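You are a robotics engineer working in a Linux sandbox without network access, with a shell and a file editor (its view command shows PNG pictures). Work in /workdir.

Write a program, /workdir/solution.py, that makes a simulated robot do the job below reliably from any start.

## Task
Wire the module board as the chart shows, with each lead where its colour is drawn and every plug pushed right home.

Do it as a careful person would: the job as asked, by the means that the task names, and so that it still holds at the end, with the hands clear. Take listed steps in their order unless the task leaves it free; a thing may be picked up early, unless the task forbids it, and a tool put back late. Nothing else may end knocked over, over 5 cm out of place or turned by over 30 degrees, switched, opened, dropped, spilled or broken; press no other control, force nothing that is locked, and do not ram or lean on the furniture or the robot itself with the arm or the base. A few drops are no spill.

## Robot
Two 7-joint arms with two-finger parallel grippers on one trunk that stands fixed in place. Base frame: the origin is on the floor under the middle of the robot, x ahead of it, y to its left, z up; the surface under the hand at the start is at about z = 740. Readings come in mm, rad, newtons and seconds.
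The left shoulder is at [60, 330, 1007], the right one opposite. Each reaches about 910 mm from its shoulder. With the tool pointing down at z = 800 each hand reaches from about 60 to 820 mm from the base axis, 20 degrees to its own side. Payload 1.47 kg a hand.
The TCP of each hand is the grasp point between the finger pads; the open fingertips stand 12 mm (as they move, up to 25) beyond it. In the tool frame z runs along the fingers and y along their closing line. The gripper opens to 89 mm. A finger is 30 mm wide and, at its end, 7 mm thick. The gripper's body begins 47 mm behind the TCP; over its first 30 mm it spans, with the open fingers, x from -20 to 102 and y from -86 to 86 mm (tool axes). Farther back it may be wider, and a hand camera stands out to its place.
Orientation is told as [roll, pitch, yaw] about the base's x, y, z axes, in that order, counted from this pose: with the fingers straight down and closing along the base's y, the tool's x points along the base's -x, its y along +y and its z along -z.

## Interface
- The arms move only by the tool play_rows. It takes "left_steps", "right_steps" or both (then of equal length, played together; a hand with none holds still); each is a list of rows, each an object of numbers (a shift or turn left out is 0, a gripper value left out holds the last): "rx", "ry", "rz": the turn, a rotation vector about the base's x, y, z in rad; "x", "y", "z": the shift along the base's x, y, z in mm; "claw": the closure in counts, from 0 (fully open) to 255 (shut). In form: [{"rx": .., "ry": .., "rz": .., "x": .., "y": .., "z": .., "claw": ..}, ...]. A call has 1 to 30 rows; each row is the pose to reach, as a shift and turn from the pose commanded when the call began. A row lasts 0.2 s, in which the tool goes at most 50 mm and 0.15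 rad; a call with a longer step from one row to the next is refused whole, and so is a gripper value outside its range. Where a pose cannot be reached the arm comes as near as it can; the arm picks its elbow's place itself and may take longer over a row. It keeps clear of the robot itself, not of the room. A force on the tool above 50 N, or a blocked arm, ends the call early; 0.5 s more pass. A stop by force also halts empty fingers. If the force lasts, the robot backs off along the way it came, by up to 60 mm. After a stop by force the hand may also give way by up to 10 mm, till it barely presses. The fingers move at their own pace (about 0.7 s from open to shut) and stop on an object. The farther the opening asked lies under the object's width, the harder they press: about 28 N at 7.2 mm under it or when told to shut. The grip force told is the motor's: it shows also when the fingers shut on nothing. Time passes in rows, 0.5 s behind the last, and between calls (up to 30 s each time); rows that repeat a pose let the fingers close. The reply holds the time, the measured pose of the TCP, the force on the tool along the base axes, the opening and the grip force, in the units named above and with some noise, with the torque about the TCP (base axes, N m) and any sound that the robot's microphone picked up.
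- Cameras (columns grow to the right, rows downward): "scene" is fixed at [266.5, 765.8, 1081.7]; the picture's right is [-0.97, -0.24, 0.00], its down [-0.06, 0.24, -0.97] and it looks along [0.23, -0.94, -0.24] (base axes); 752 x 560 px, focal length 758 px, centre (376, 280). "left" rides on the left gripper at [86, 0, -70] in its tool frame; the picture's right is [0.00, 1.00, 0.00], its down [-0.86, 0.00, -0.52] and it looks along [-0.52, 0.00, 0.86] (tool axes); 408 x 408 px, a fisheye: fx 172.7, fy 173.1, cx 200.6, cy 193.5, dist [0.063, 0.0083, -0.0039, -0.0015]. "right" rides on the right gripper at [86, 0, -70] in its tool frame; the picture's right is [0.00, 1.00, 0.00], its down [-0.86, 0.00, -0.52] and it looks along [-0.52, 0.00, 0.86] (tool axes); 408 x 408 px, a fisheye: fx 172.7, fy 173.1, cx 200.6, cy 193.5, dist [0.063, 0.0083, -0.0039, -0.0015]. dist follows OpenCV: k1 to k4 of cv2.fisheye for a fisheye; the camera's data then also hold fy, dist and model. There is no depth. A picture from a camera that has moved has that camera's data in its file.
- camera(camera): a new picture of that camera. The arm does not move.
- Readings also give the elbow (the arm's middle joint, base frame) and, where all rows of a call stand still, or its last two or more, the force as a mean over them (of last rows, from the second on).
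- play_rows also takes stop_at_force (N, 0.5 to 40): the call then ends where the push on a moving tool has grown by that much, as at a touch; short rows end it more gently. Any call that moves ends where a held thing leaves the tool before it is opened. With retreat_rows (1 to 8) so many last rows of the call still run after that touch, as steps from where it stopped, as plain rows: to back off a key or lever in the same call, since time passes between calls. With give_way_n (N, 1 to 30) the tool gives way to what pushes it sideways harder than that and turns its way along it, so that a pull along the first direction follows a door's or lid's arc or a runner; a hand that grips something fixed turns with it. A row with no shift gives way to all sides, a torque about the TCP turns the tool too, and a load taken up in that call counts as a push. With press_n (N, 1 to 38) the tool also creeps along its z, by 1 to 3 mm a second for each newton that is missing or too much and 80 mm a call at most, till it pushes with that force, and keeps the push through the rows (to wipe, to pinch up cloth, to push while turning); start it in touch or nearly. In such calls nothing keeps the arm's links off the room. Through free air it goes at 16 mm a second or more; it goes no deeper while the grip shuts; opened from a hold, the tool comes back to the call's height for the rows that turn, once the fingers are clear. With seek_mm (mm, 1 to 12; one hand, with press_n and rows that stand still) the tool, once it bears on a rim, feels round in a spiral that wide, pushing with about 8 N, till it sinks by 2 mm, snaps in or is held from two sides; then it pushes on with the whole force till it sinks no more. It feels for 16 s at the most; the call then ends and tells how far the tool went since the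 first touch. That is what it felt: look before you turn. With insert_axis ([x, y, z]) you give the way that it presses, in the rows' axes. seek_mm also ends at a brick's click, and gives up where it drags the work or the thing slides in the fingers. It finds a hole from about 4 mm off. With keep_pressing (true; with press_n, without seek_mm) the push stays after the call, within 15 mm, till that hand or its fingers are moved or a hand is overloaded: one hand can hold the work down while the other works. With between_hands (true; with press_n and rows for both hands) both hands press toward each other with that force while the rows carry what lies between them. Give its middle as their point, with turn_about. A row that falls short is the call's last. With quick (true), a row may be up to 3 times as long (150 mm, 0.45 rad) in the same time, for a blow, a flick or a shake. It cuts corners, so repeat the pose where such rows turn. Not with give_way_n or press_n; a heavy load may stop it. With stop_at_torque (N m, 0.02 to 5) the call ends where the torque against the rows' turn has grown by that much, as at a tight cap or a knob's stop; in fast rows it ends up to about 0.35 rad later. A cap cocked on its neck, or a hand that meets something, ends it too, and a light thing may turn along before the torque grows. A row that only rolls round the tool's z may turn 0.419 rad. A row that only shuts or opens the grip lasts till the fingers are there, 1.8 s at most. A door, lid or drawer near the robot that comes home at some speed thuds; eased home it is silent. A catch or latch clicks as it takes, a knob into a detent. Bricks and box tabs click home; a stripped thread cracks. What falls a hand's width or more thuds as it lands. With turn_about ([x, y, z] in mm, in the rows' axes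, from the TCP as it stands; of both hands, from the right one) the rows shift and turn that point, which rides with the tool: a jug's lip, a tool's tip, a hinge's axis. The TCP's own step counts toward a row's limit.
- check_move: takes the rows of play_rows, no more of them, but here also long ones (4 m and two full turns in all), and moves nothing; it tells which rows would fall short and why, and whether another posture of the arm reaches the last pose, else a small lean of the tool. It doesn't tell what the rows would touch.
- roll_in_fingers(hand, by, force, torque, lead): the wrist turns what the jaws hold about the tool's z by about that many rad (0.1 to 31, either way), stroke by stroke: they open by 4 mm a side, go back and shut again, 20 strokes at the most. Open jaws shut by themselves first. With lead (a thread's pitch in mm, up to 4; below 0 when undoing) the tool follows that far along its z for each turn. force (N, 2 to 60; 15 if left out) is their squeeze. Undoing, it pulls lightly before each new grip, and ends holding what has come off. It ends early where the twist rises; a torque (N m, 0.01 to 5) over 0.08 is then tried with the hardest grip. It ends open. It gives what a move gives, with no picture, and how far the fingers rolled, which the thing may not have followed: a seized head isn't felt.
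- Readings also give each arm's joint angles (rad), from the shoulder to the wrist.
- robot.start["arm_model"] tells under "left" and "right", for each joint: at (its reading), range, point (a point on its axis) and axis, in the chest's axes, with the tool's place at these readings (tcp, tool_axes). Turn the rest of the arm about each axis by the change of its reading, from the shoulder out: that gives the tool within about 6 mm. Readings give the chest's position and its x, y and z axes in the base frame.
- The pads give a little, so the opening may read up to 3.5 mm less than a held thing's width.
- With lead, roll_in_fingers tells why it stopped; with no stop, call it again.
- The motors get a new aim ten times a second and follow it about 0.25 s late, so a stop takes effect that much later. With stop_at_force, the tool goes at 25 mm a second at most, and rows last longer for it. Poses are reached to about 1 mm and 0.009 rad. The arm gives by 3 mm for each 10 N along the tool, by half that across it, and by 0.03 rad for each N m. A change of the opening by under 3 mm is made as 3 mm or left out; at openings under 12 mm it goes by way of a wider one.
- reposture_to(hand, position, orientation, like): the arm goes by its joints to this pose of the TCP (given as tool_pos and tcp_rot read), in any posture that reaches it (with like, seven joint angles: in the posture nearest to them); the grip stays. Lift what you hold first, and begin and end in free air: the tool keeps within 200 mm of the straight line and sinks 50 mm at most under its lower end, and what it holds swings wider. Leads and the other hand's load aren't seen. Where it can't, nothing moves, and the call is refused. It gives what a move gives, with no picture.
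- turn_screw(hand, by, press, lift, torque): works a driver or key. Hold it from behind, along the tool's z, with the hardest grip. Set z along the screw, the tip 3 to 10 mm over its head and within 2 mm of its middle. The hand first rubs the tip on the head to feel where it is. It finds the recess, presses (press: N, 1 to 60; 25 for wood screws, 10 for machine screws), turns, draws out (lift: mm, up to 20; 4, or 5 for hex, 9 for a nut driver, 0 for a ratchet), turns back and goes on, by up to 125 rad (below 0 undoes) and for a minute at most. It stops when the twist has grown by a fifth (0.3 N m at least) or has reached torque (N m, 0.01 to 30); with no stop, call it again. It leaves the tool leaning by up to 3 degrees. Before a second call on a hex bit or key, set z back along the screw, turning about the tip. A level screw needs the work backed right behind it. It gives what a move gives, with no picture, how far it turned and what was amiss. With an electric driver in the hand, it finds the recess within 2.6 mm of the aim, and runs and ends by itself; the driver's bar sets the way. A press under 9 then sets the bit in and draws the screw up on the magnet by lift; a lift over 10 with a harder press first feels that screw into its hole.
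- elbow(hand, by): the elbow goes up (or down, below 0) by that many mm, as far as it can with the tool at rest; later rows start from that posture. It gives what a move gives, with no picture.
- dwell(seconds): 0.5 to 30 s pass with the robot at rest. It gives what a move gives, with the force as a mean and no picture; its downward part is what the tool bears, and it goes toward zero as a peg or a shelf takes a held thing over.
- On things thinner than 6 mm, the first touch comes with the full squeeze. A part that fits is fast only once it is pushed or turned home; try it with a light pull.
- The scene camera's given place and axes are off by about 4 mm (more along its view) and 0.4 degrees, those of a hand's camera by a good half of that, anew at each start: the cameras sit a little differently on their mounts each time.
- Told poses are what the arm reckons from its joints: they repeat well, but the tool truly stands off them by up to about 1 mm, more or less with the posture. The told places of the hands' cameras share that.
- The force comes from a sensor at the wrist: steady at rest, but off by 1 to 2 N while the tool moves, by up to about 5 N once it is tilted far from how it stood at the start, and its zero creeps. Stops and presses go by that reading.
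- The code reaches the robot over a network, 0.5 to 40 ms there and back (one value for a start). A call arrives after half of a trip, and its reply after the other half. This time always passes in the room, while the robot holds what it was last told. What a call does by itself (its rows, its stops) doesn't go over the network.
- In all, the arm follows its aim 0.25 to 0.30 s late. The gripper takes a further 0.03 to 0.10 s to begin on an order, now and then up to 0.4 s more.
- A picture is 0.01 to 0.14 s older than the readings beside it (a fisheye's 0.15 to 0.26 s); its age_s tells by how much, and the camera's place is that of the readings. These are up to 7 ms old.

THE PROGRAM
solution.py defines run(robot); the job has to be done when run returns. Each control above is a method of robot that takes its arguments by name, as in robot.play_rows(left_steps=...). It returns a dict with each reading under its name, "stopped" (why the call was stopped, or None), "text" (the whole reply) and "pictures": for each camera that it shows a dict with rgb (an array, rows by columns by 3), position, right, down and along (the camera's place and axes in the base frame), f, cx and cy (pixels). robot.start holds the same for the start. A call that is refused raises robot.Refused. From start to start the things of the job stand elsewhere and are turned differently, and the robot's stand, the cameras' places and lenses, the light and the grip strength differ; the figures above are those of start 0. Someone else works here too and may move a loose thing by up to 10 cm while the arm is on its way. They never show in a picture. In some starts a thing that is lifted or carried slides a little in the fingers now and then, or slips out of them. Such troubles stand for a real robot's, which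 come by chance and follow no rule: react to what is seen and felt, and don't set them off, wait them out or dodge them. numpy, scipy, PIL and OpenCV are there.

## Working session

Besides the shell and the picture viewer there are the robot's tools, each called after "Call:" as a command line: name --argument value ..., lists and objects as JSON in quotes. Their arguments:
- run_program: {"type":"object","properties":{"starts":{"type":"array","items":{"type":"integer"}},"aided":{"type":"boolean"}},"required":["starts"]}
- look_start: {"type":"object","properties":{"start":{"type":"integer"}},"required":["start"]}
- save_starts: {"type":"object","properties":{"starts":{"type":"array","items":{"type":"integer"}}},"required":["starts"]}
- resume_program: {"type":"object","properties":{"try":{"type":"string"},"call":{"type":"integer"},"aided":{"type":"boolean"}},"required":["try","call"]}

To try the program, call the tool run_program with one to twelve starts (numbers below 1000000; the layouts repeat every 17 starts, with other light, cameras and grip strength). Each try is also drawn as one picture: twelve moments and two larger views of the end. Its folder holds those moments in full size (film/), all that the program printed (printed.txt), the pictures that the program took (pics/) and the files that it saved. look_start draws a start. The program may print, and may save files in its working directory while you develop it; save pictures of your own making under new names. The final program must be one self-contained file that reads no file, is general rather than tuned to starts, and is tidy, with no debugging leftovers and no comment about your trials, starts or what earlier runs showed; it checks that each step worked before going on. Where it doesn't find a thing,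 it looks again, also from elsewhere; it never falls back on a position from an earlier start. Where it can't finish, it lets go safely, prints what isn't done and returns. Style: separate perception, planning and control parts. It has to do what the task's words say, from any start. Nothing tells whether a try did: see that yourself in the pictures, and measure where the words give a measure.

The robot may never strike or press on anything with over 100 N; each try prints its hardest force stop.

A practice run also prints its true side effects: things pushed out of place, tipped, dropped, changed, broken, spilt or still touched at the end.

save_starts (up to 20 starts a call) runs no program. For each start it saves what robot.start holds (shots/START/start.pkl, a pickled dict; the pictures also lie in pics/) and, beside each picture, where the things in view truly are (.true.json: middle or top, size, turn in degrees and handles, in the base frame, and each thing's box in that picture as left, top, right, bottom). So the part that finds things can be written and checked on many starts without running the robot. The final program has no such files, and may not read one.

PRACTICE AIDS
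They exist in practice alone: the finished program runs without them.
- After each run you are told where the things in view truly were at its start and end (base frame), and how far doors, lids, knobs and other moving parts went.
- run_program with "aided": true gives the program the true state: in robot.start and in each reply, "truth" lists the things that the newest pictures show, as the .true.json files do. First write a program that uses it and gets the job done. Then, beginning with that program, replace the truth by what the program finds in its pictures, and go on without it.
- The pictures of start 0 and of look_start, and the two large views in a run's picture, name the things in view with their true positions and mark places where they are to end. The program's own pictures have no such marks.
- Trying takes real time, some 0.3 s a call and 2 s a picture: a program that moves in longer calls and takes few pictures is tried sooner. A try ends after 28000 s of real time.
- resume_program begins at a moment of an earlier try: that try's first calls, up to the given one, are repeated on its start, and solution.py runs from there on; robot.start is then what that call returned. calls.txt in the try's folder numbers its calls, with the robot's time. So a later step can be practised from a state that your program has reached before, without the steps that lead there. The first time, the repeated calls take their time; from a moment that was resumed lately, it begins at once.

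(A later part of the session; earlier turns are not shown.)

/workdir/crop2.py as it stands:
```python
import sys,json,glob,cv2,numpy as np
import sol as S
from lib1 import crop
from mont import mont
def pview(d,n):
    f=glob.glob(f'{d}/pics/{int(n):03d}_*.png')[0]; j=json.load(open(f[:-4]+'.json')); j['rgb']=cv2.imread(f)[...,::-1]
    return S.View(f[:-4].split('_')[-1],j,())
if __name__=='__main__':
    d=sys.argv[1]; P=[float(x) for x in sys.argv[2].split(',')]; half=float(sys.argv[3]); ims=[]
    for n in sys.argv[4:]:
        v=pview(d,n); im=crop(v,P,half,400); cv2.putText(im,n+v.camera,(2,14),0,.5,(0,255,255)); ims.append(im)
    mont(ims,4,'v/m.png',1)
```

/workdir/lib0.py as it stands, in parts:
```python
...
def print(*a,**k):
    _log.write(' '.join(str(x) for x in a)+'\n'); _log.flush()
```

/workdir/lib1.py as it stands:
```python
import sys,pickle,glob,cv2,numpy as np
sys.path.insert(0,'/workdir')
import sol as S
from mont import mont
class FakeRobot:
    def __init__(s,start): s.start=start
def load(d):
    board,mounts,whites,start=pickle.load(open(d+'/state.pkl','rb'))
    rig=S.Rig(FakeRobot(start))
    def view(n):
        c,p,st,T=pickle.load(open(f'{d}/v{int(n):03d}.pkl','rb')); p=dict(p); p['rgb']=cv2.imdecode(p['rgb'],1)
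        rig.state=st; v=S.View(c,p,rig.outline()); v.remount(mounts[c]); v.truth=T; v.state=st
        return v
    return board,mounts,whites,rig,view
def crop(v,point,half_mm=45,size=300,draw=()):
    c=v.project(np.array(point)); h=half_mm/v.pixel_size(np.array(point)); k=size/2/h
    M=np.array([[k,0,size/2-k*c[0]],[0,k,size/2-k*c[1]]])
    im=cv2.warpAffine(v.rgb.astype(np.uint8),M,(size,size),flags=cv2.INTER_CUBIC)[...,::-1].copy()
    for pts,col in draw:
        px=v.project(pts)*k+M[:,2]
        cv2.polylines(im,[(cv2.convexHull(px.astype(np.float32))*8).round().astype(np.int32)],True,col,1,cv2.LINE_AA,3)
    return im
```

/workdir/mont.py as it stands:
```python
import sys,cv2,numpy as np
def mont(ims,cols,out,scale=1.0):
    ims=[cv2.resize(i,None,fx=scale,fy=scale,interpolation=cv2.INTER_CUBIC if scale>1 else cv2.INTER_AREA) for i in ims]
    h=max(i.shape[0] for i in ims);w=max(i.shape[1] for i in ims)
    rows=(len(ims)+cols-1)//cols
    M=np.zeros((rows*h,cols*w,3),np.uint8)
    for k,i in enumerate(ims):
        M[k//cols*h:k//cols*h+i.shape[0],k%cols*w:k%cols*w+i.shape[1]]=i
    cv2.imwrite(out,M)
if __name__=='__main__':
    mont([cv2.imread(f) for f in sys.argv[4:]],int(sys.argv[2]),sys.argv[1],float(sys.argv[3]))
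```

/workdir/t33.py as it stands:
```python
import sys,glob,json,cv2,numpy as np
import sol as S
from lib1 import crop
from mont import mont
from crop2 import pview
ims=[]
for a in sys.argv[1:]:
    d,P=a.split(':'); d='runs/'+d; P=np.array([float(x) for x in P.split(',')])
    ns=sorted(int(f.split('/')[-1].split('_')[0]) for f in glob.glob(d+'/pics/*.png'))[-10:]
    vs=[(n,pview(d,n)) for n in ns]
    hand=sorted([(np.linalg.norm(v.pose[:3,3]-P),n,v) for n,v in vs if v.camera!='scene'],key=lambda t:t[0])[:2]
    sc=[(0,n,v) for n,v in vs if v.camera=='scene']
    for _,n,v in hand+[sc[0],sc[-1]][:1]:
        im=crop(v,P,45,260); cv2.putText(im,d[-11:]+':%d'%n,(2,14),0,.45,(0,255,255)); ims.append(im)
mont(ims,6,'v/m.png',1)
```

Call:
run_program --starts '[87,88,89,90,91,92,93,94,95,96,97,98]'

```text
start 87: the program ran to its end; ended at 1578 s after 919 calls; force stops 0; side effects: none; picture: runs/049_start87/film.png
truly, at the start (base frame, mm): red lead middle [382.0, 270.0, 743.0]; red plug middle [485.0, 275.0, 747.0], turned -100.0 degrees; red plug middle [477.0, 230.0, 747.0], turned -100.0 degrees; yellow lead middle [361.0, -34.0, 743.0]; yellow plug middle [462.0, -11.0, 747.0], turned -91.0 degrees; yellow plug middle [462.0, -57.0, 747.0], turned -90.0 degrees; green lead middle [332.0, -157.0, 743.0]; green plug middle [427.0, -119.0, 747.0], turned -81.0 degrees; green plug middle [434.0, -164.0, 747.0], turned -81.0 degrees; black lead middle [370.0, 178.0, 743.0]; black plug middle [472.0, 181.0, 747.0], turned -101.0 degrees; black plug middle [463.0, 136.0, 747.0], turned -101.0 degrees; blue lead middle [406.0, 13.0, 744.0]; blue plug middle [480.0, 84.0, 747.0], turned -59.0 degrees; blue plug middle [504.0, 44.0,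 747.0], turned -60.0 degrees; wiring chart middle [822.0, -50.0, 873.0], turned -90.0 degrees
truly, at the end (base frame, mm): red lead middle [644.0, 202.0, 822.0]; red plug middle [602.0, 269.0, 788.0], turned -178.0 degrees; red plug middle [602.0, 172.0, 788.0], turned 106.0 degrees; yellow lead middle [638.0, 133.0, 855.0]; yellow plug middle [602.0, 74.0, 788.0], turned 92.0 degrees; yellow plug middle [602.0, 222.0, 788.0], turned 16.0 degrees; green lead middle [647.0, -42.0, 854.0]; green plug middle [602.0, -122.0, 788.0], turned 120.0 degrees; green plug middle [602.0, 26.0, 788.0], turned 91.0 degrees; black lead middle [603.0, -100.0, 812.0]; black plug middle [602.0, -170.0, 788.0], turned -101.0 degrees; black plug middle [602.0, -72.0, 788.0], turned 91.0 degrees; blue lead middle [579.0, 23.0, 819.0]; blue plug middle [602.0, 123.0, 788.0], turned 103.0 degrees; blue plug middle [602.0, -24.0, 789.0], turned 87.0 degrees; spacer pillar middle [397.0, 575.0, 762.0], turned -90.0 degrees
Setback with the blue lead: the plug did not find its socket.
Setback with the green lead: the plug is not between the fingers.
Setback with the yellow lead: the plug is not between the fingers.
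The board is wired, with every plug home.

start 88: the program ran to its end; ended at 1987 s after 1190 calls; force stops 1, the hardest at 50 N; side effects: none; picture: runs/049_start88/film.png
truly, at the start (base frame, mm): red lead middle [361.0, 349.0, 743.0]; red plug middle [463.0, 334.0, 747.0], turned -111.0 degrees; red plug middle [446.0, 291.0, 747.0], turned -111.0 degrees; yellow lead middle [354.0, -18.0, 743.0]; yellow plug middle [445.0, 31.0, 747.0], turned -75.0 degrees; yellow plug middle [457.0, -14.0, 747.0], turned -75.0 degrees; green lead middle [408.0, -161.0, 743.0]; green plug middle [498.0, -112.0, 747.0], turned -74.0 degrees; green plug middle [510.0, -156.0, 747.0], turned -74.0 degrees; black lead middle [414.0, 268.0, 743.0]; black plug middle [514.0, 239.0, 747.0], turned -122.0 degrees; black plug middle [490.0, 200.0, 747.0], turned -122.0 degrees; blue lead middle [381.0, 140.0, 743.0]; blue plug middle [484.0, 144.0, 747.0], turned -101.0 degrees; blue plug middle [475.0, 99.0, 747.0], turned -101.0 degrees
truly, at the end (base frame, mm): red lead middle [600.0, 266.0, 884.0]; red plug middle [602.0, 320.0, 788.0], turned 57.0 degrees; red plug middle [602.0, 222.0, 788.0], turned -75.0 degrees; yellow lead middle [591.0, 187.0, 808.0]; yellow plug middle [602.0, 124.0, 788.0], turned 88.0 degrees; yellow plug middle [602.0, 272.0, 788.0], turned 27.0 degrees; green lead middle [589.0, 7.0, 870.0]; green plug middle [602.0, 76.0, 788.0], turned -90.0 degrees; green plug middle [602.0, -72.0, 788.0], turned 121.0 degrees; black lead middle [615.0, -75.0, 879.0]; black plug middle [602.0, -22.0, 788.0], turned 90.0 degrees; black plug middle [602.0, -120.0, 788.0], turned 0.0 degrees; blue lead middle [598.0, 85.0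, 806.0]; blue plug middle [602.0, 174.0, 788.0], turned -170.0 degrees; blue plug middle [602.0, 26.0, 788.0], turned 90.0 degrees
Setback with the yellow lead: the cord or the arm is held back.
The board is wired, with every plug home.

start 89: the program ran to its end; ended at 1451 s after 881 calls; force stops 0; side effects: none; picture: runs/049_start89/film.png
truly, at the start (base frame, mm): red lead middle [377.0, 221.0, 743.0]; red plug middle [468.0, 271.0, 747.0], turned -74.0 degrees; red plug middle [480.0, 227.0, 747.0], turned -74.0 degrees; yellow lead middle [455.0, -105.0, 743.0]; yellow plug middle [533.0, -38.0, 747.0], turned -63.0 degrees; yellow plug middle [555.0, -79.0, 747.0], turned -63.0 degrees; green lead middle [374.0, -147.0, 744.0]; green plug middle [469.0, -106.0, 747.0], turned -80.0 degrees; green plug middle [477.0, -151.0, 747.0], turned -79.0 degrees; black lead middle [429.0, 194.0, 744.0]; black plug middle [530.0, 176.0, 747.0], turned -113.0 degrees; black plug middle [512.0, 134.0, 747.0], turned -113.0 degrees; blue lead middle [462.0, 30.0, 743.0]; blue plug middle [560.0, 60.0, 747.0], turned -86.0 degrees; blue plug middle [563.0, 14.0, 747.0], turned -86.0 degrees; spacer pillar middle [447.0, 575.0, 762.0], turned -90.0 degrees
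truly, at the end (base frame, mm): red lead middle [695.0, 239.0, 837.0]; red plug middle [652.0, 270.0, 788.0], turned 74.0 degrees; red plug middle [652.0, 172.0, 788.0], turned 15.0 degrees; yellow lead middle [668.0, 124.0, 824.0]; yellow plug middle [652.0, 74.0, 788.0], turned 89.0 degrees; yellow plug middle [652.0, 221.0, 788.0], turned 86.0 degrees; green lead middle [643.0, -31.0, 814.0]; green plug middle [652.0, 26.0, 788.0], turned 0.0 degrees; green plug middle [652.0, -122.0, 788.0], turned 2.0 degrees; black lead middle [686.0, -113.0, 868.0]; black plug middle [652.0, -72.0, 788.0], turned 180.0 degrees; black plug middle [652.0, -170.0, 788.0], turned 119.0 degrees; blue lead middle [645.0, 31.0, 811.0]; blue plug middle [652.0, 124.0, 788.0], turned -180.0 degrees; blue plug middle [652.0, -24.0, 788.0], turned 90.0 degrees; spacer pillar middle [447.0, 575.0, 762.0], turned -90.0 degrees
Setback with the red lead: the plug is not where it was.
The board is wired, with every plug home.

start 90: the program ran to its end; ended at 1138 s after 690 calls; force stops 0; side effects: none; picture: runs/049_start90/film.png
truly, at the start (base frame, mm): red lead middle [419.0, 220.0, 743.0]; red plug middle [515.0, 180.0, 747.0], turned -126.0 degrees; red plug middle [488.0, 143.0, 747.0], turned -126.0 degrees; yellow lead middle [424.0, -142.0, 743.0]; yellow plug middle [527.0, -138.0, 747.0], turned -101.0 degrees; yellow plug middle [518.0, -184.0, 747.0], turned -101.0 degrees; green lead middle [463.0, -281.0, 743.0]; green plug middle [562.0, -254.0, 747.0], turned -88.0 degrees; green plug middle [564.0, -300.0, 747.0], turned -88.0 degrees; black lead middle [429.0, 65.0, 743.0]; black plug middle [532.0, 63.0, 747.0], turned -105.0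 degrees; black plug middle [521.0, 18.0, 747.0], turned -105.0 degrees; blue lead middle [415.0, -41.0, 743.0]; blue plug middle [517.0, -27.0, 747.0], turned -95.0 degrees; blue plug middle [513.0, -73.0, 747.0], turned -95.0 degrees; spacer pillar middle [447.0, 475.0, 762.0], turned -90.0 degrees
truly, at the end (base frame, mm): red lead middle [686.0, 125.0, 877.0]; red plug middle [652.0, 72.0, 788.0], turned 104.0 degrees; red plug middle [652.0, 170.0, 788.0], turned 75.0 degrees; yellow lead middle [672.0, 47.0, 865.0]; yellow plug middle [652.0, 122.0, 788.0], turned 87.0 degrees; yellow plug middle [652.0, -26.0, 788.0], turned 88.0 degrees; green lead middle [701.0, -147.0, 851.0]; green plug middle [652.0, -222.0, 788.0], turned 105.0 degrees; green plug middle [652.0, -74.0, 788.0], turned 104.0 degrees; black lead middle [660.0, -188.0, 825.0]; black plug middle [652.0, -172.0, 788.0], turned 90.0 degrees; black plug middle [652.0, -270.0, 788.0], turned 15.0 degrees; blue lead middle [690.0, -53.0, 842.0]; blue plug middle [652.0, 24.0, 788.0], turned 74.0 degrees; blue plug middle [652.0, -124.0, 788.0], turned 87.0 degrees; spacer pillar middle [447.0, 475.0, 762.0], turned -90.0 degrees
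The board is wired, with every plug home.

start 91: the program ran to its end; ended at 1285 s after 822 calls; force stops 0; side effects: none; picture: runs/049_start91/film.png
truly, at the start (base frame, mm): red lead middle [371.0, 322.0, 743.0]; red plug middle [474.0, 331.0, 747.0], turned -98.0 degrees; red plug middle [467.0, 285.0, 747.0], turned -98.0 degrees; yellow lead middle [384.0, -25.0, 745.0]; yellow plug middle [480.0, 20.0, 747.0], turned -77.0 degrees; yellow plug middle [484.0, -25.0, 747.0], turned -76.0 degrees; green lead middle [401.0, -92.0, 744.0]; green plug middle [501.0, -112.0, 747.0], turned -114.0 degrees; green plug middle [484.0, -155.0, 747.0], turned -116.0 degrees; black lead middle [378.0, 212.0, 743.0]; black plug middle [481.0, 214.0, 747.0], turned -102.0 degrees; black plug middle [472.0, 169.0, 747.0], turned -102.0 degrees; blue lead middle [409.0, 73.0, 743.0]; blue plug middle [501.0, 120.0, 747.0], turned -76.0 degrees; blue plug middle [512.0, 76.0, 747.0], turned -76.0 degrees
truly, at the end (base frame, mm): red lead middle [637.0, 273.0, 875.0]; red plug middle [602.0, 222.0, 788.0], turned 105.0 degrees; red plug middle [602.0, 320.0, 788.0], turned 61.0 degrees; yellow lead middle [600.0, 171.0, 815.0]; yellow plug middle [602.0, 124.0, 788.0], turned 105.0 degrees; yellow plug middle [602.0, 271.0, 788.0], turned 28.0 degrees; green lead middle [640.0, -10.0, 824.0]; green plug middle [602.0, -72.0, 788.0], turned 75.0 degrees; green plug middle [602.0, 76.0, 788.0], turned -19.0 degrees; black lead middle [596.0, -95.0, 814.0]; black plug middle [602.0, -22.0, 788.0], turned 163.0 degrees; black plug middle [602.0, -120.0, 788.0], turned 90.0 degrees; blue lead middle [599.0, 82.0, 812.0]; blue plug middle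 [602.0, 174.0, 788.0], turned -177.0 degrees; blue plug middle [602.0, 26.0, 788.0], turned 90.0 degrees; spacer pillar middle [397.0, 625.0, 762.0], turned -90.0 degrees
The board is wired, with every plug home.

start 92: the program ran to its end; ended at 1163 s after 704 calls; force stops 0; side effects: none; picture: runs/049_start92/film.png
truly, at the start (base frame, mm): red lead middle [518.0, 297.0, 743.0]; red plug middle [620.0, 312.0, 747.0], turned -95.0 degrees; red plug middle [617.0, 266.0, 747.0], turned -95.0 degrees; yellow lead middle [460.0, -5.0, 743.0]; yellow plug middle [562.0, 10.0, 747.0], turned -95.0 degrees; yellow plug middle [559.0, -36.0, 747.0], turned -95.0 degrees; green lead middle [512.0, -167.0, 743.0]; green plug middle [598.0, -111.0, 747.0], turned -70.0 degrees; green plug middle [614.0, -154.0, 747.0], turned -70.0 degrees; black lead middle [471.0, 234.0, 743.0]; black plug middle [573.0, 226.0, 747.0], turned -108.0 degrees; black plug middle [559.0, 182.0, 747.0], turned -108.0 degrees; blue lead middle [482.0, 127.0, 743.0]; blue plug middle [584.0, 115.0, 747.0], turned -110.0 degrees; blue plug middle [568.0, 72.0, 747.0], turned -110.0 degrees; spacer pillar middle [497.0, 625.0, 762.0], turned -90.0 degrees
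truly, at the end (base frame, mm): red lead middle [742.0, 278.0, 870.0]; red plug middle [702.0, 222.0, 788.0], turned 105.0 degrees; red plug middle [702.0, 320.0, 788.0], turned 91.0 degrees; yellow lead middle [710.0, 187.0, 816.0]; yellow plug middle [702.0, 124.0, 788.0], turned 105.0 degrees; yellow plug middle [702.0, 272.0, 788.0], turned -2.0 degrees; green lead middle [740.0, 3.0, 867.0]; green plug middle [702.0, -72.0, 788.0], turned 88.0 degrees; green plug middle [702.0, 76.0, 788.0], turned 89.0 degrees; black lead middle [723.0, -65.0, 870.0]; black plug middle [702.0, -22.0, 788.0], turned 106.0 degrees; black plug middle [702.0, -120.0, 788.0], turned 0.0 degrees; blue lead middle [715.0, 98.0, 868.0]; blue plug middle [702.0, 174.0, 788.0], turned 89.0 degrees; blue plug middle [702.0, 26.0, 788.0], turned 90.0 degrees
The board is wired, with every plug home.

start 93: the program ran to its end; ended at 1303 s after 781 calls; force stops 0; side effects: none; picture: runs/049_start93/film.png
truly, at the start (base frame, mm): red lead middle [447.0, 305.0, 743.0]; red plug middle [543.0, 341.0, 747.0], turned -82.0 degrees; red plug middle [549.0, 295.0, 747.0], turned -82.0 degrees; yellow lead middle [403.0, 31.0, 757.0]; yellow plug middle [504.0, 18.0, 747.0], turned -165.0 degrees; yellow plug middle [491.0, -13.0, 748.0], turned -28.0 degrees; green lead middle [435.0, -85.0, 743.0]; green plug middle [537.0, -92.0, 747.0], turned -105.0 degrees; green plug middle [525.0, -135.0, 747.0], turned -107.0 degrees; black lead middle [422.0, 234.0, 743.0]; black plug middle [523.0, 255.0, 747.0], turned -91.0 degrees; black plug middle [521.0, 209.0, 747.0], turned -91.0 degrees; blue lead middle [432.0, 98.0, 743.0]; blue plug middle [529.0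, 133.0, 747.0], turned -83.0 degrees; blue plug middle [535.0, 87.0, 747.0], turned -83.0 degrees
truly, at the end (base frame, mm): red lead middle [661.0, 300.0, 811.0]; red plug middle [652.0, 320.0, 788.0], turned 91.0 degrees; red plug middle [652.0, 222.0, 788.0], turned -1.0 degrees; yellow lead middle [659.0, 181.0, 826.0]; yellow plug middle [652.0, 124.0, 788.0], turned 90.0 degrees; yellow plug middle [652.0, 272.0, 788.0], turned -15.0 degrees; green lead middle [659.0, 7.0, 809.0]; green plug middle [652.0, -72.0, 788.0], turned 89.0 degrees; green plug middle [652.0, 76.0, 788.0], turned 89.0 degrees; black lead middle [688.0, -77.0, 874.0]; black plug middle [652.0, -120.0, 788.0], turned 91.0 degrees; black plug middle [652.0, -22.0, 788.0], turned 77.0 degrees; blue lead middle [652.0, 79.0, 814.0]; blue plug middle [652.0, 174.0, 788.0], turned 178.0 degrees; blue plug middle [652.0, 26.0, 788.0], turned 90.0 degrees
Setback with the black lead: the plug slipped out of the fingers.
Setback with the yellow lead: the plug is not between the fingers.
The board is wired, with every plug home.

start 94: the program ran to its end; ended at 1196 s after 744 calls; force stops 0; side effects: none; picture: runs/049_start94/film.png
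truly, at the start (base frame, mm): red lead middle [473.0, 228.0, 743.0]; red plug middle [573.0, 202.0, 747.0], turned -117.0 degrees; red plug middle [552.0, 162.0, 747.0], turned -117.0 degrees; yellow lead middle [474.0, -139.0, 743.0]; yellow plug middle [576.0, -122.0, 747.0], turned -93.0 degrees; yellow plug middle [573.0, -168.0, 747.0], turned -93.0 degrees; green lead middle [401.0, -268.0, 743.0]; green plug middle [493.0, -222.0, 747.0], turned -76.0 degrees; green plug middle [503.0, -267.0, 747.0], turned -76.0 degrees; black lead middle [425.0, 67.0, 743.0]; black plug middle [520.0, 108.0, 747.0], turned -80.0 degrees; black plug middle [528.0, 62.0, 747.0], turned -80.0 degrees; blue lead middle [427.0, -6.0, 743.0]; blue plug middle [529.0, -17.0, 747.0], turned -109.0 degrees; blue plug middle [514.0, -60.0, 747.0], turned -109.0 degrees
truly, at the end (base frame, mm): red lead middle [679.0, 125.0, 874.0]; red plug middle [652.0, 170.0, 788.0], turned -179.0 degrees; red plug middle [652.0, 72.0, 788.0], turned 105.0 degrees; yellow lead middle [643.0, 28.0, 821.0]; yellow plug middle [652.0, 121.0, 788.0], turned -179.0 degrees; yellow plug middle [652.0, -26.0, 788.0], turned 90.0 degrees; green lead middle [648.0, -170.0, 824.0]; green plug middle [652.0, -74.0, 788.0], turned 178.0 degrees; green plug middle [652.0, -222.0, 788.0], turned 106.0 degrees; black lead middle [687.0, -207.0, 817.0]; black plug middle [652.0, -270.0, 788.0], turned -90.0 degrees; black plug middle [652.0, -172.0, 788.0], turned 90.0 degrees; blue lead middle [681.0, -51.0, 856.0]; blue plug middle [652.0, 24.0, 788.0], turned 90.0 degrees; blue plug middle [652.0, -124.0, 788.0], turned 91.0 degrees; spacer pillar middle [447.0, 475.0, 762.0], turned -90.0 degrees
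The board is wired, with every plug home.

start 95: the program ran to its end; ended at 1148 s after 707 calls; force stops 0; side effects: none; picture: runs/049_start95/film.png
truly, at the start (base frame, mm): red lead middle [473.0, 167.0, 743.0]; red plug middle [573.0, 144.0, 747.0], turned -115.0 degrees; red plug middle [554.0, 103.0, 747.0], turned -115.0 degrees; yellow lead middle [476.0, -155.0, 743.0]; yellow plug middle [576.0, -180.0, 747.0], turned -116.0 degrees; yellow plug middle [556.0, -219.0, 747.0], turned -117.0 degrees; green lead middle [456.0, -314.0, 743.0]; green plug middle [557.0, -296.0, 747.0], turned -93.0 degrees; green plug middle [555.0, -342.0, 747.0], turned -93.0 degrees; black lead middle [478.0, -18.0, 743.0]; black plug middle [565.0, 36.0, 747.0], turned -70.0 degrees; black plug middle [581.0, -7.0, 747.0], turned -72.0 degrees; blue lead middle [505.0, -57.0, 745.0]; blue plug middle [613.0, -66.0, 747.0], turned -102.0 degrees; blue plug middle [588.0, -111.0, 747.0], turned -108.0 degrees
truly, at the end (base frame, mm): red lead middle [758.0, 73.0, 837.0]; red plug middle [702.0, 22.0, 788.0], turned 90.0 degrees; red plug middle [702.0, 120.0, 788.0], turned 89.0 degrees; yellow lead middle [689.0, -47.0, 822.0]; yellow plug middle [702.0, 71.0, 788.0], turned 174.0 degrees; yellow plug middle [702.0, -76.0, 788.0], turned 86.0 degrees; green lead middle [759.0, -203.0, 832.0]; green plug middle [702.0, -272.0, 788.0], turned 90.0 degrees; green plug middle [702.0, -124.0, 788.0], turned 87.0 degrees; black lead middle [744.0, -275.0, 868.0]; black plug middle [702.0, -320.0, 788.0], turned 89.0 degrees; black plug middle [702.0, -223.0, 788.0], turned 74.0 degrees; blue lead middle [722.0, -100.0, 864.0]; blue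 plug middle [702.0, -26.0, 788.0], turned 90.0 degrees; blue plug middle [702.0, -174.0, 788.0], turned 91.0 degrees; spacer pillar middle [497.0, 425.0, 762.0], turned -90.0 degrees
The board is wired, with every plug home.

start 96: the program ran to its end; ended at 1276 s after 770 calls; force stops 0; side effects: none; picture: runs/049_start96/film.png
truly, at the start (base frame, mm): red lead middle [533.0, 303.0, 743.0]; red plug middle [636.0, 294.0, 747.0], turned -108.0 degrees; red plug middle [622.0, 250.0, 747.0], turned -108.0 degrees; yellow lead middle [521.0, -61.0, 743.0]; yellow plug middle [625.0, -66.0, 747.0], turned -108.0 degrees; yellow plug middle [611.0, -111.0, 747.0], turned -105.0 degrees; green lead middle [471.0, -215.0, 743.0]; green plug middle [558.0, -160.0, 747.0], turned -71.0 degrees; green plug middle [573.0, -203.0, 747.0], turned -71.0 degrees; black lead middle [517.0, 140.0, 743.0]; black plug middle [618.0, 124.0, 747.0], turned -112.0 degrees; black plug middle [601.0, 81.0, 747.0], turned -112.0 degrees; blue lead middle [521.0, 4.0, 743.0]; blue plug middle [619.0, 33.0, 747.0], turned -85.0 degrees; blue plug middle [624.0, -12.0, 747.0], turned -90.0 degrees
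truly, at the end (base frame, mm): red lead middle [751.0, 175.0, 848.0]; red plug middle [702.0, 220.0, 788.0], turned 180.0 degrees; red plug middle [702.0, 122.0, 788.0], turned 107.0 degrees; yellow lead middle [712.0, 84.0, 822.0]; yellow plug middle [702.0, 24.0, 788.0], turned 90.0 degrees; yellow plug middle [702.0, 172.0, 788.0], turned 14.0 degrees; green lead middle [727.0, -103.0, 812.0]; green plug middle [702.0, -24.0, 788.0], turned 89.0 degrees; green plug middle [702.0, -172.0, 788.0], turned 104.0 degrees; black lead middle [715.0, -164.0, 812.0]; black plug middle [702.0, -220.0, 788.0], turned 180.0 degrees; black plug middle [702.0, -122.0, 788.0], turned 105.0 degrees; blue lead middle [700.0, 18.0, 810.0]; blue plug middle [702.0, 74.0, 788.0], turned 92.0 degrees; blue plug middle [702.0, -74.0, 788.0], turned 2.0 degrees; spacer pillar middle [497.0, 525.0, 762.0], turned -90.0 degrees
The board is wired, with every plug home.

start 97: the program ran to its end; ended at 1752 s after 1006 calls; force stops 1, the hardest at 50 N; side effects: none; picture: runs/049_start97/film.png
truly, at the start (base frame, mm): red lead middle [382.0, 250.0, 743.0]; red plug middle [485.0, 264.0, 747.0], turned -95.0 degrees; red plug middle [480.0, 218.0, 747.0], turned -95.0 degrees; yellow lead middle [377.0, -121.0, 743.0]; yellow plug middle [476.0, -89.0, 747.0], turned -85.0 degrees; yellow plug middle [480.0, -135.0, 747.0], turned -85.0 degrees; green lead middle [351.0, -239.0, 743.0]; green plug middle [440.0, -188.0, 747.0], turned -73.0 degrees; green plug middle [453.0, -232.0, 747.0], turned -73.0 degrees; black lead middle [359.0, 38.0, 744.0]; black plug middle [431.0, 111.0, 747.0], turned -59.0 degrees; black plug middle [455.0,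 72.0, 747.0], turned -58.0 degrees; blue lead middle [393.0, 8.0, 744.0]; blue plug middle [501.0, -3.0, 747.0], turned -107.0 degrees; blue plug middle [474.0, -47.0, 747.0], turned -107.0 degrees
truly, at the end (base frame, mm): red lead middle [626.0, 161.0, 881.0]; red plug middle [602.0, 122.0, 788.0], turned 104.0 degrees; red plug middle [602.0, 220.0, 788.0], turned 73.0 degrees; yellow lead middle [592.0, 85.0, 819.0]; yellow plug middle [602.0, 172.0, 788.0], turned 92.0 degrees; yellow plug middle [602.0, 24.0, 788.0], turned 90.0 degrees; green lead middle [652.0, -101.0, 843.0]; green plug middle [602.0, -172.0, 788.0], turned 76.0 degrees; green plug middle [602.0, -24.0, 788.0], turned 89.0 degrees; black lead middle [651.0, -171.0, 849.0]; black plug middle [602.0, -122.0, 788.0], turned 90.0 degrees; black plug middle [602.0, -220.0, 788.0], turned -104.0 degrees; blue lead middle [593.0, 1.0, 815.0]; blue plug middle [602.0, 74.0, 788.0], turned 15.0 degrees; blue plug middle [602.0, -74.0, 788.0], turned 88.0 degrees; spacer pillar middle [397.0, 525.0, 762.0], turned -90.0 degrees
Setback with the blue lead: the plug did not find its socket.
Setback with the red lead: the plug did not find its socket.
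The board is wired, with every plug home.

start 98: the program ran to its end; ended at 1222 s after 738 calls; force stops 0; side effects: none; picture: runs/049_start98/film.png
truly, at the start (base frame, mm): red lead middle [513.0, 314.0, 743.0]; red plug middle [611.0, 281.0, 747.0], turned -122.0 degrees; red plug middle [586.0, 241.0, 747.0], turned -122.0 degrees; yellow lead middle [490.0, -92.0, 745.0]; yellow plug middle [568.0, -31.0, 747.0], turned -64.0 degrees; yellow plug middle [587.0, -56.0, 747.0], turned -60.0 degrees; green lead middle [502.0, -133.0, 743.0]; green plug middle [608.0, -120.0, 747.0], turned -94.0 degrees; green plug middle [596.0, -165.0, 747.0], turned -93.0 degrees; black lead middle [494.0, 122.0, 743.0]; black plug middle [580.0, 178.0, 747.0], turned -70.0 degrees; black plug middle [596.0, 135.0, 747.0], turned -70.0 degrees; blue lead middle [468.0, 38.0, 743.0]; blue plug middle [562.0, 80.0, 747.0], turned -79.0 degrees; blue plug middle [571.0, 35.0, 747.0], turned -79.0 degrees
truly, at the end (base frame, mm): red lead middle [747.0, 225.0, 861.0]; red plug middle [702.0, 270.0, 788.0], turned 179.0 degrees; red plug middle [702.0, 172.0, 788.0], turned 122.0 degrees; yellow lead middle [735.0, 144.0, 871.0]; yellow plug middle [702.0, 74.0, 788.0], turned 90.0 degrees; yellow plug middle [702.0, 222.0, 788.0], turned 16.0 degrees; green lead middle [750.0, -51.0, 848.0]; green plug middle [702.0, -123.0, 788.0], turned 92.0 degrees; green plug middle [702.0, 26.0, 788.0], turned 1.0 degrees; black lead middle [740.0, -127.0, 872.0]; black plug middle [702.0, -171.0, 788.0], turned 92.0 degrees; black plug middle [702.0, -72.0, 788.0], turned 77.0 degrees; blue lead middle [729.0, 49.0, 859.0]; blue plug middle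 [702.0, 124.0, 788.0], turned 91.0 degrees; blue plug middle [702.0, -24.0, 788.0], turned 91.0 degrees; spacer pillar middle [497.0, 575.0, 762.0], turned -90.0 degrees
The board is wired, with every plug home.
```

```bash
cd /workdir && ls runs/049_start87/film && python3 - <<'E'
import cv2,glob,numpy as np
ims=[]
for s in range(87,99):
    d='runs/049_start%d'%s
    fs=sorted(glob.glob(d+'/pics/*_scene.png'),key=lambda f:int(f.split('/')[-1].split('_')[0]))
    im=cv2.imread(d+'/film.png')
    if s==87: print(im.shape)
    h,w=im.shape[:2]
    ims.append(im)
E
python3 t33.py 049_start87:602,-24,785 && cp v/m.png v/m87.png
```

```text
00_0s.png
01_66s.png
02_152s.png
03_293s.png
04_485s.png
05_651s.png
06_793s.png
07_983s.png
08_1195s.png
09_1474s.png
10_1557s.png
11_1578s.png
(1000, 1280, 3)
```

View /workdir/runs/049_start97/film.png

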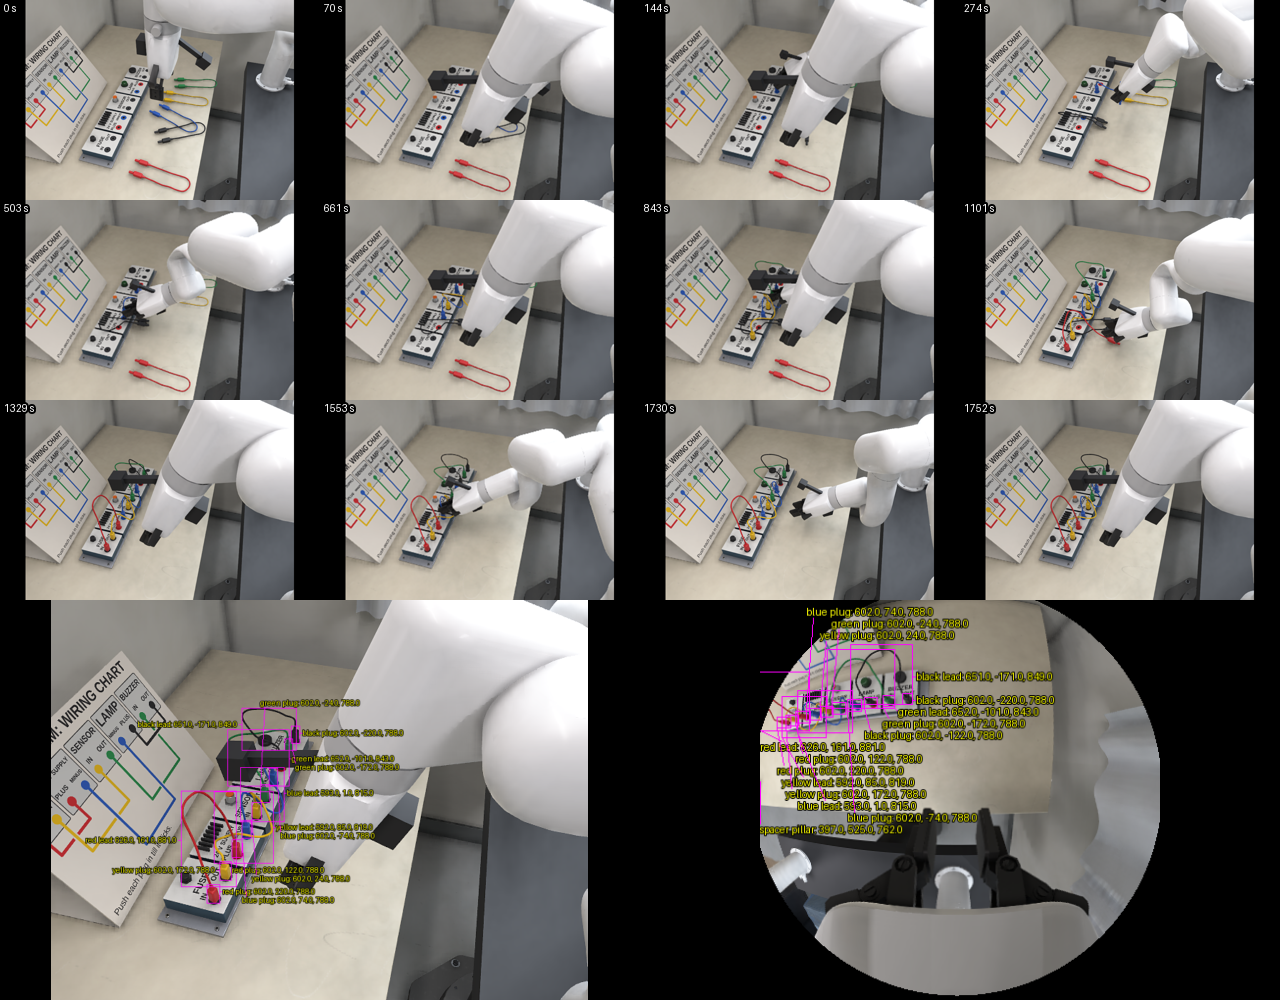

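View /workdir/v/m87.png

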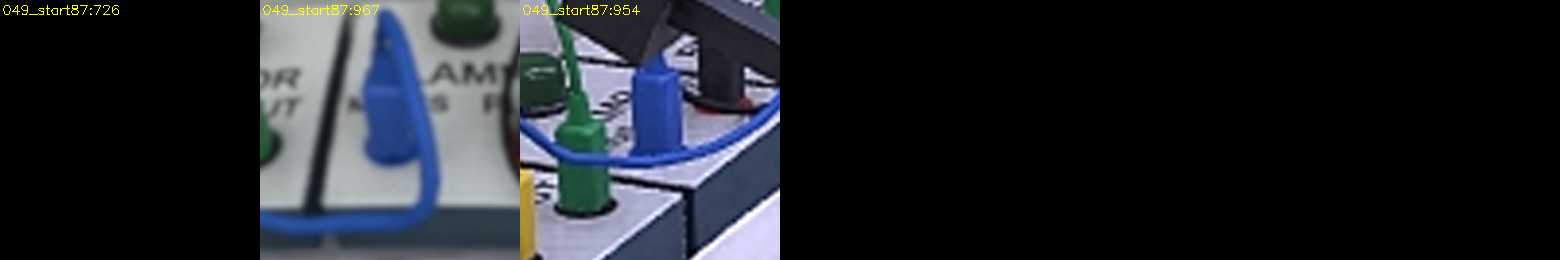

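```bash
cd /workdir && cmp solution.py runs/049_start98/solution.py && cmp solution.py old/final_049.py && echo "tested file is in place"; grep -n "DBG\|open(\|pickle\|truth\|start [0-9]" solution.py | head; python3 - <<'E'
import cv2,glob,numpy as np
ims=[]
for s in range(87,99):
    f=sorted(glob.glob('runs/049_start%d/film/*.png'%s))[-1]
    im=cv2.imread(f); h,w=im.shape[:2]
    im=cv2.resize(im[int(.1*h):,:int(.75*w)],(480,430),interpolation=cv2.INTER_CUBIC)
    cv2.putText(im,str(s),(4,20),0,.7,(0,255,255),2); ims.append(im)
cv2.imwrite('v/ends.png',np.vstack([np.hstack(ims[i:i+4]) for i in (0,4,8)]))
E
```

```text
tested file is in place
```

View /workdir/v/ends.png

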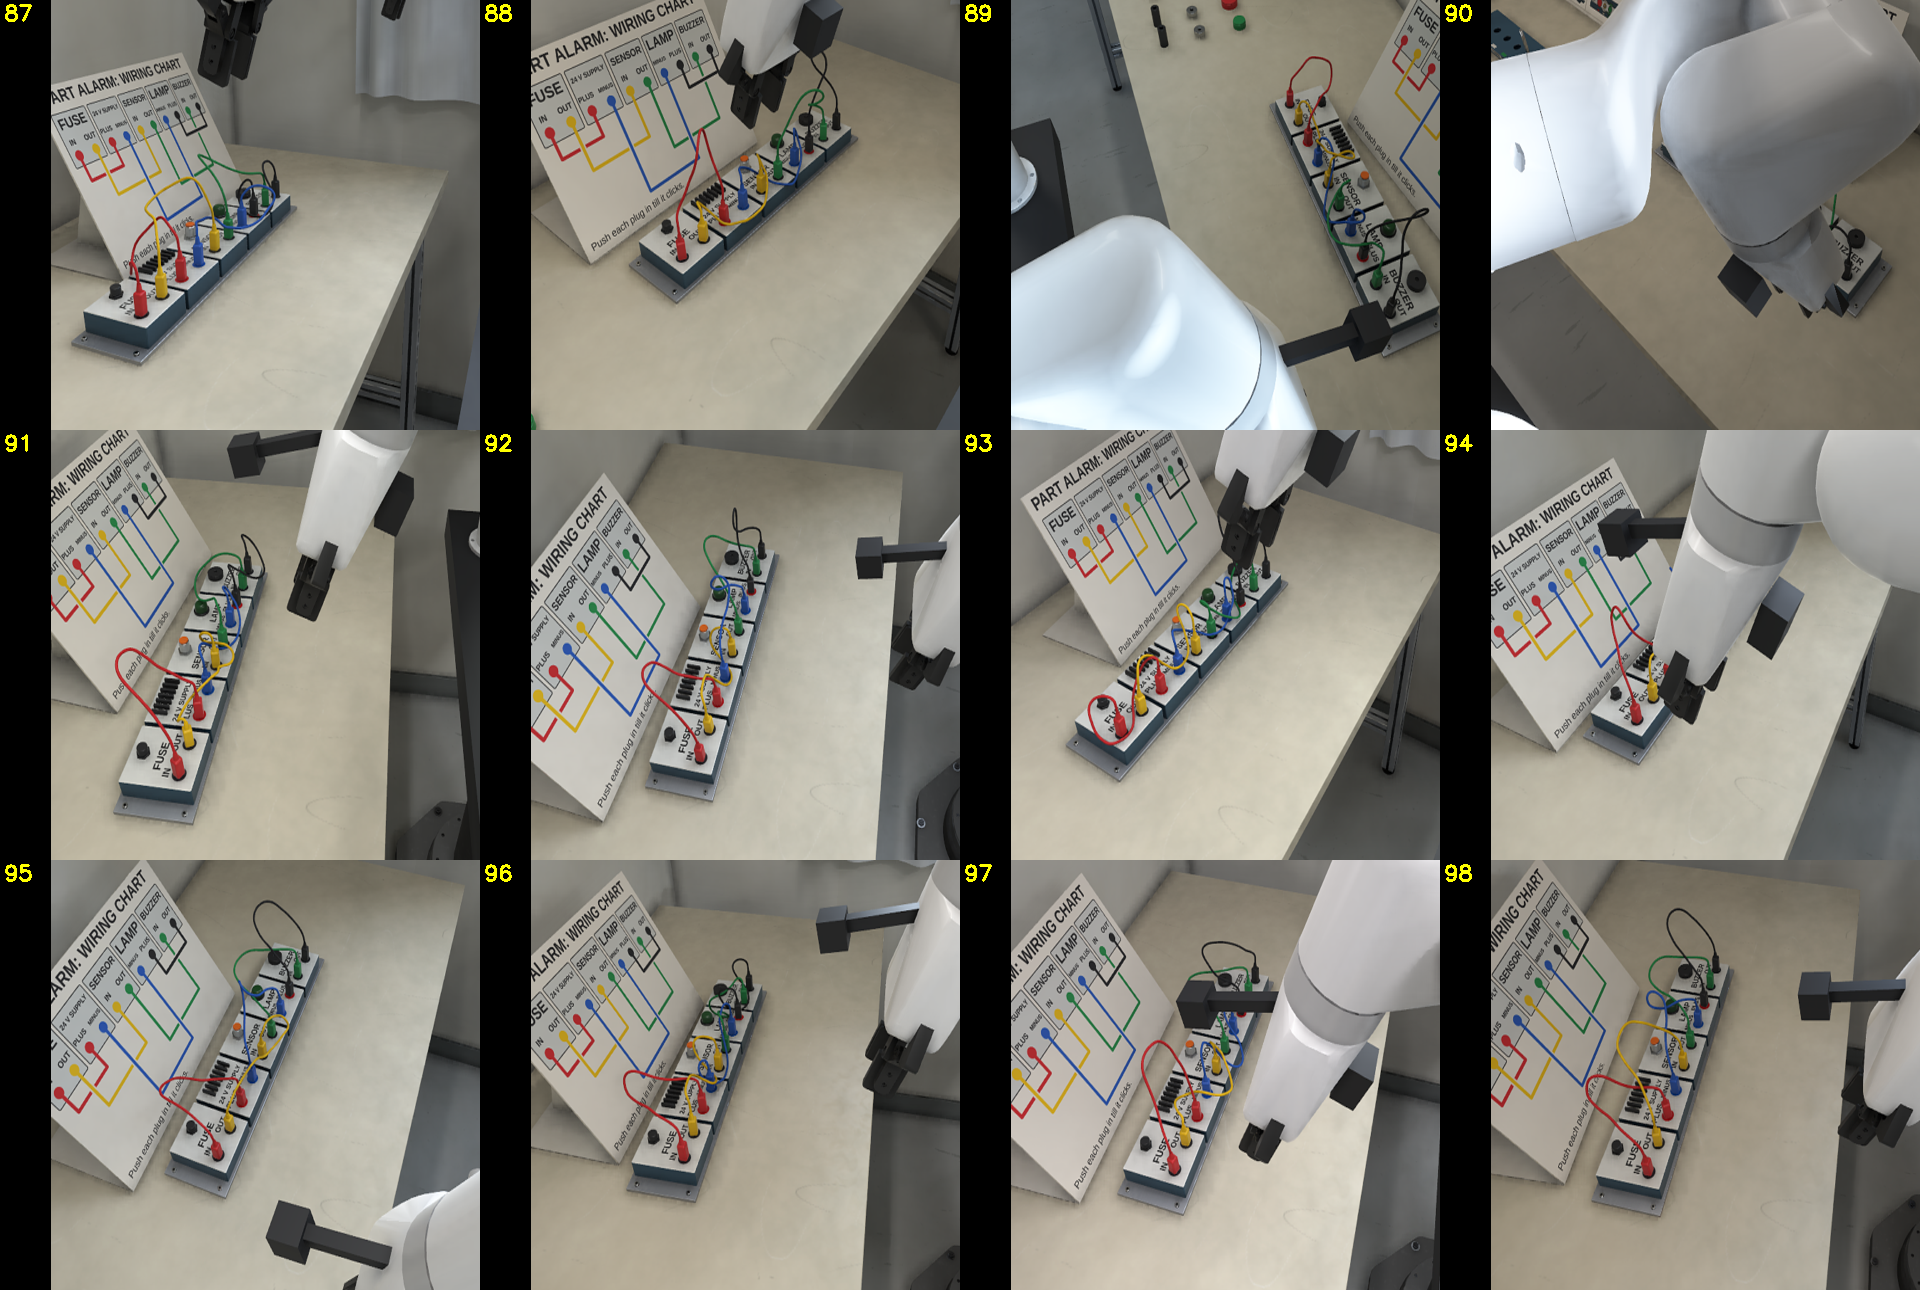

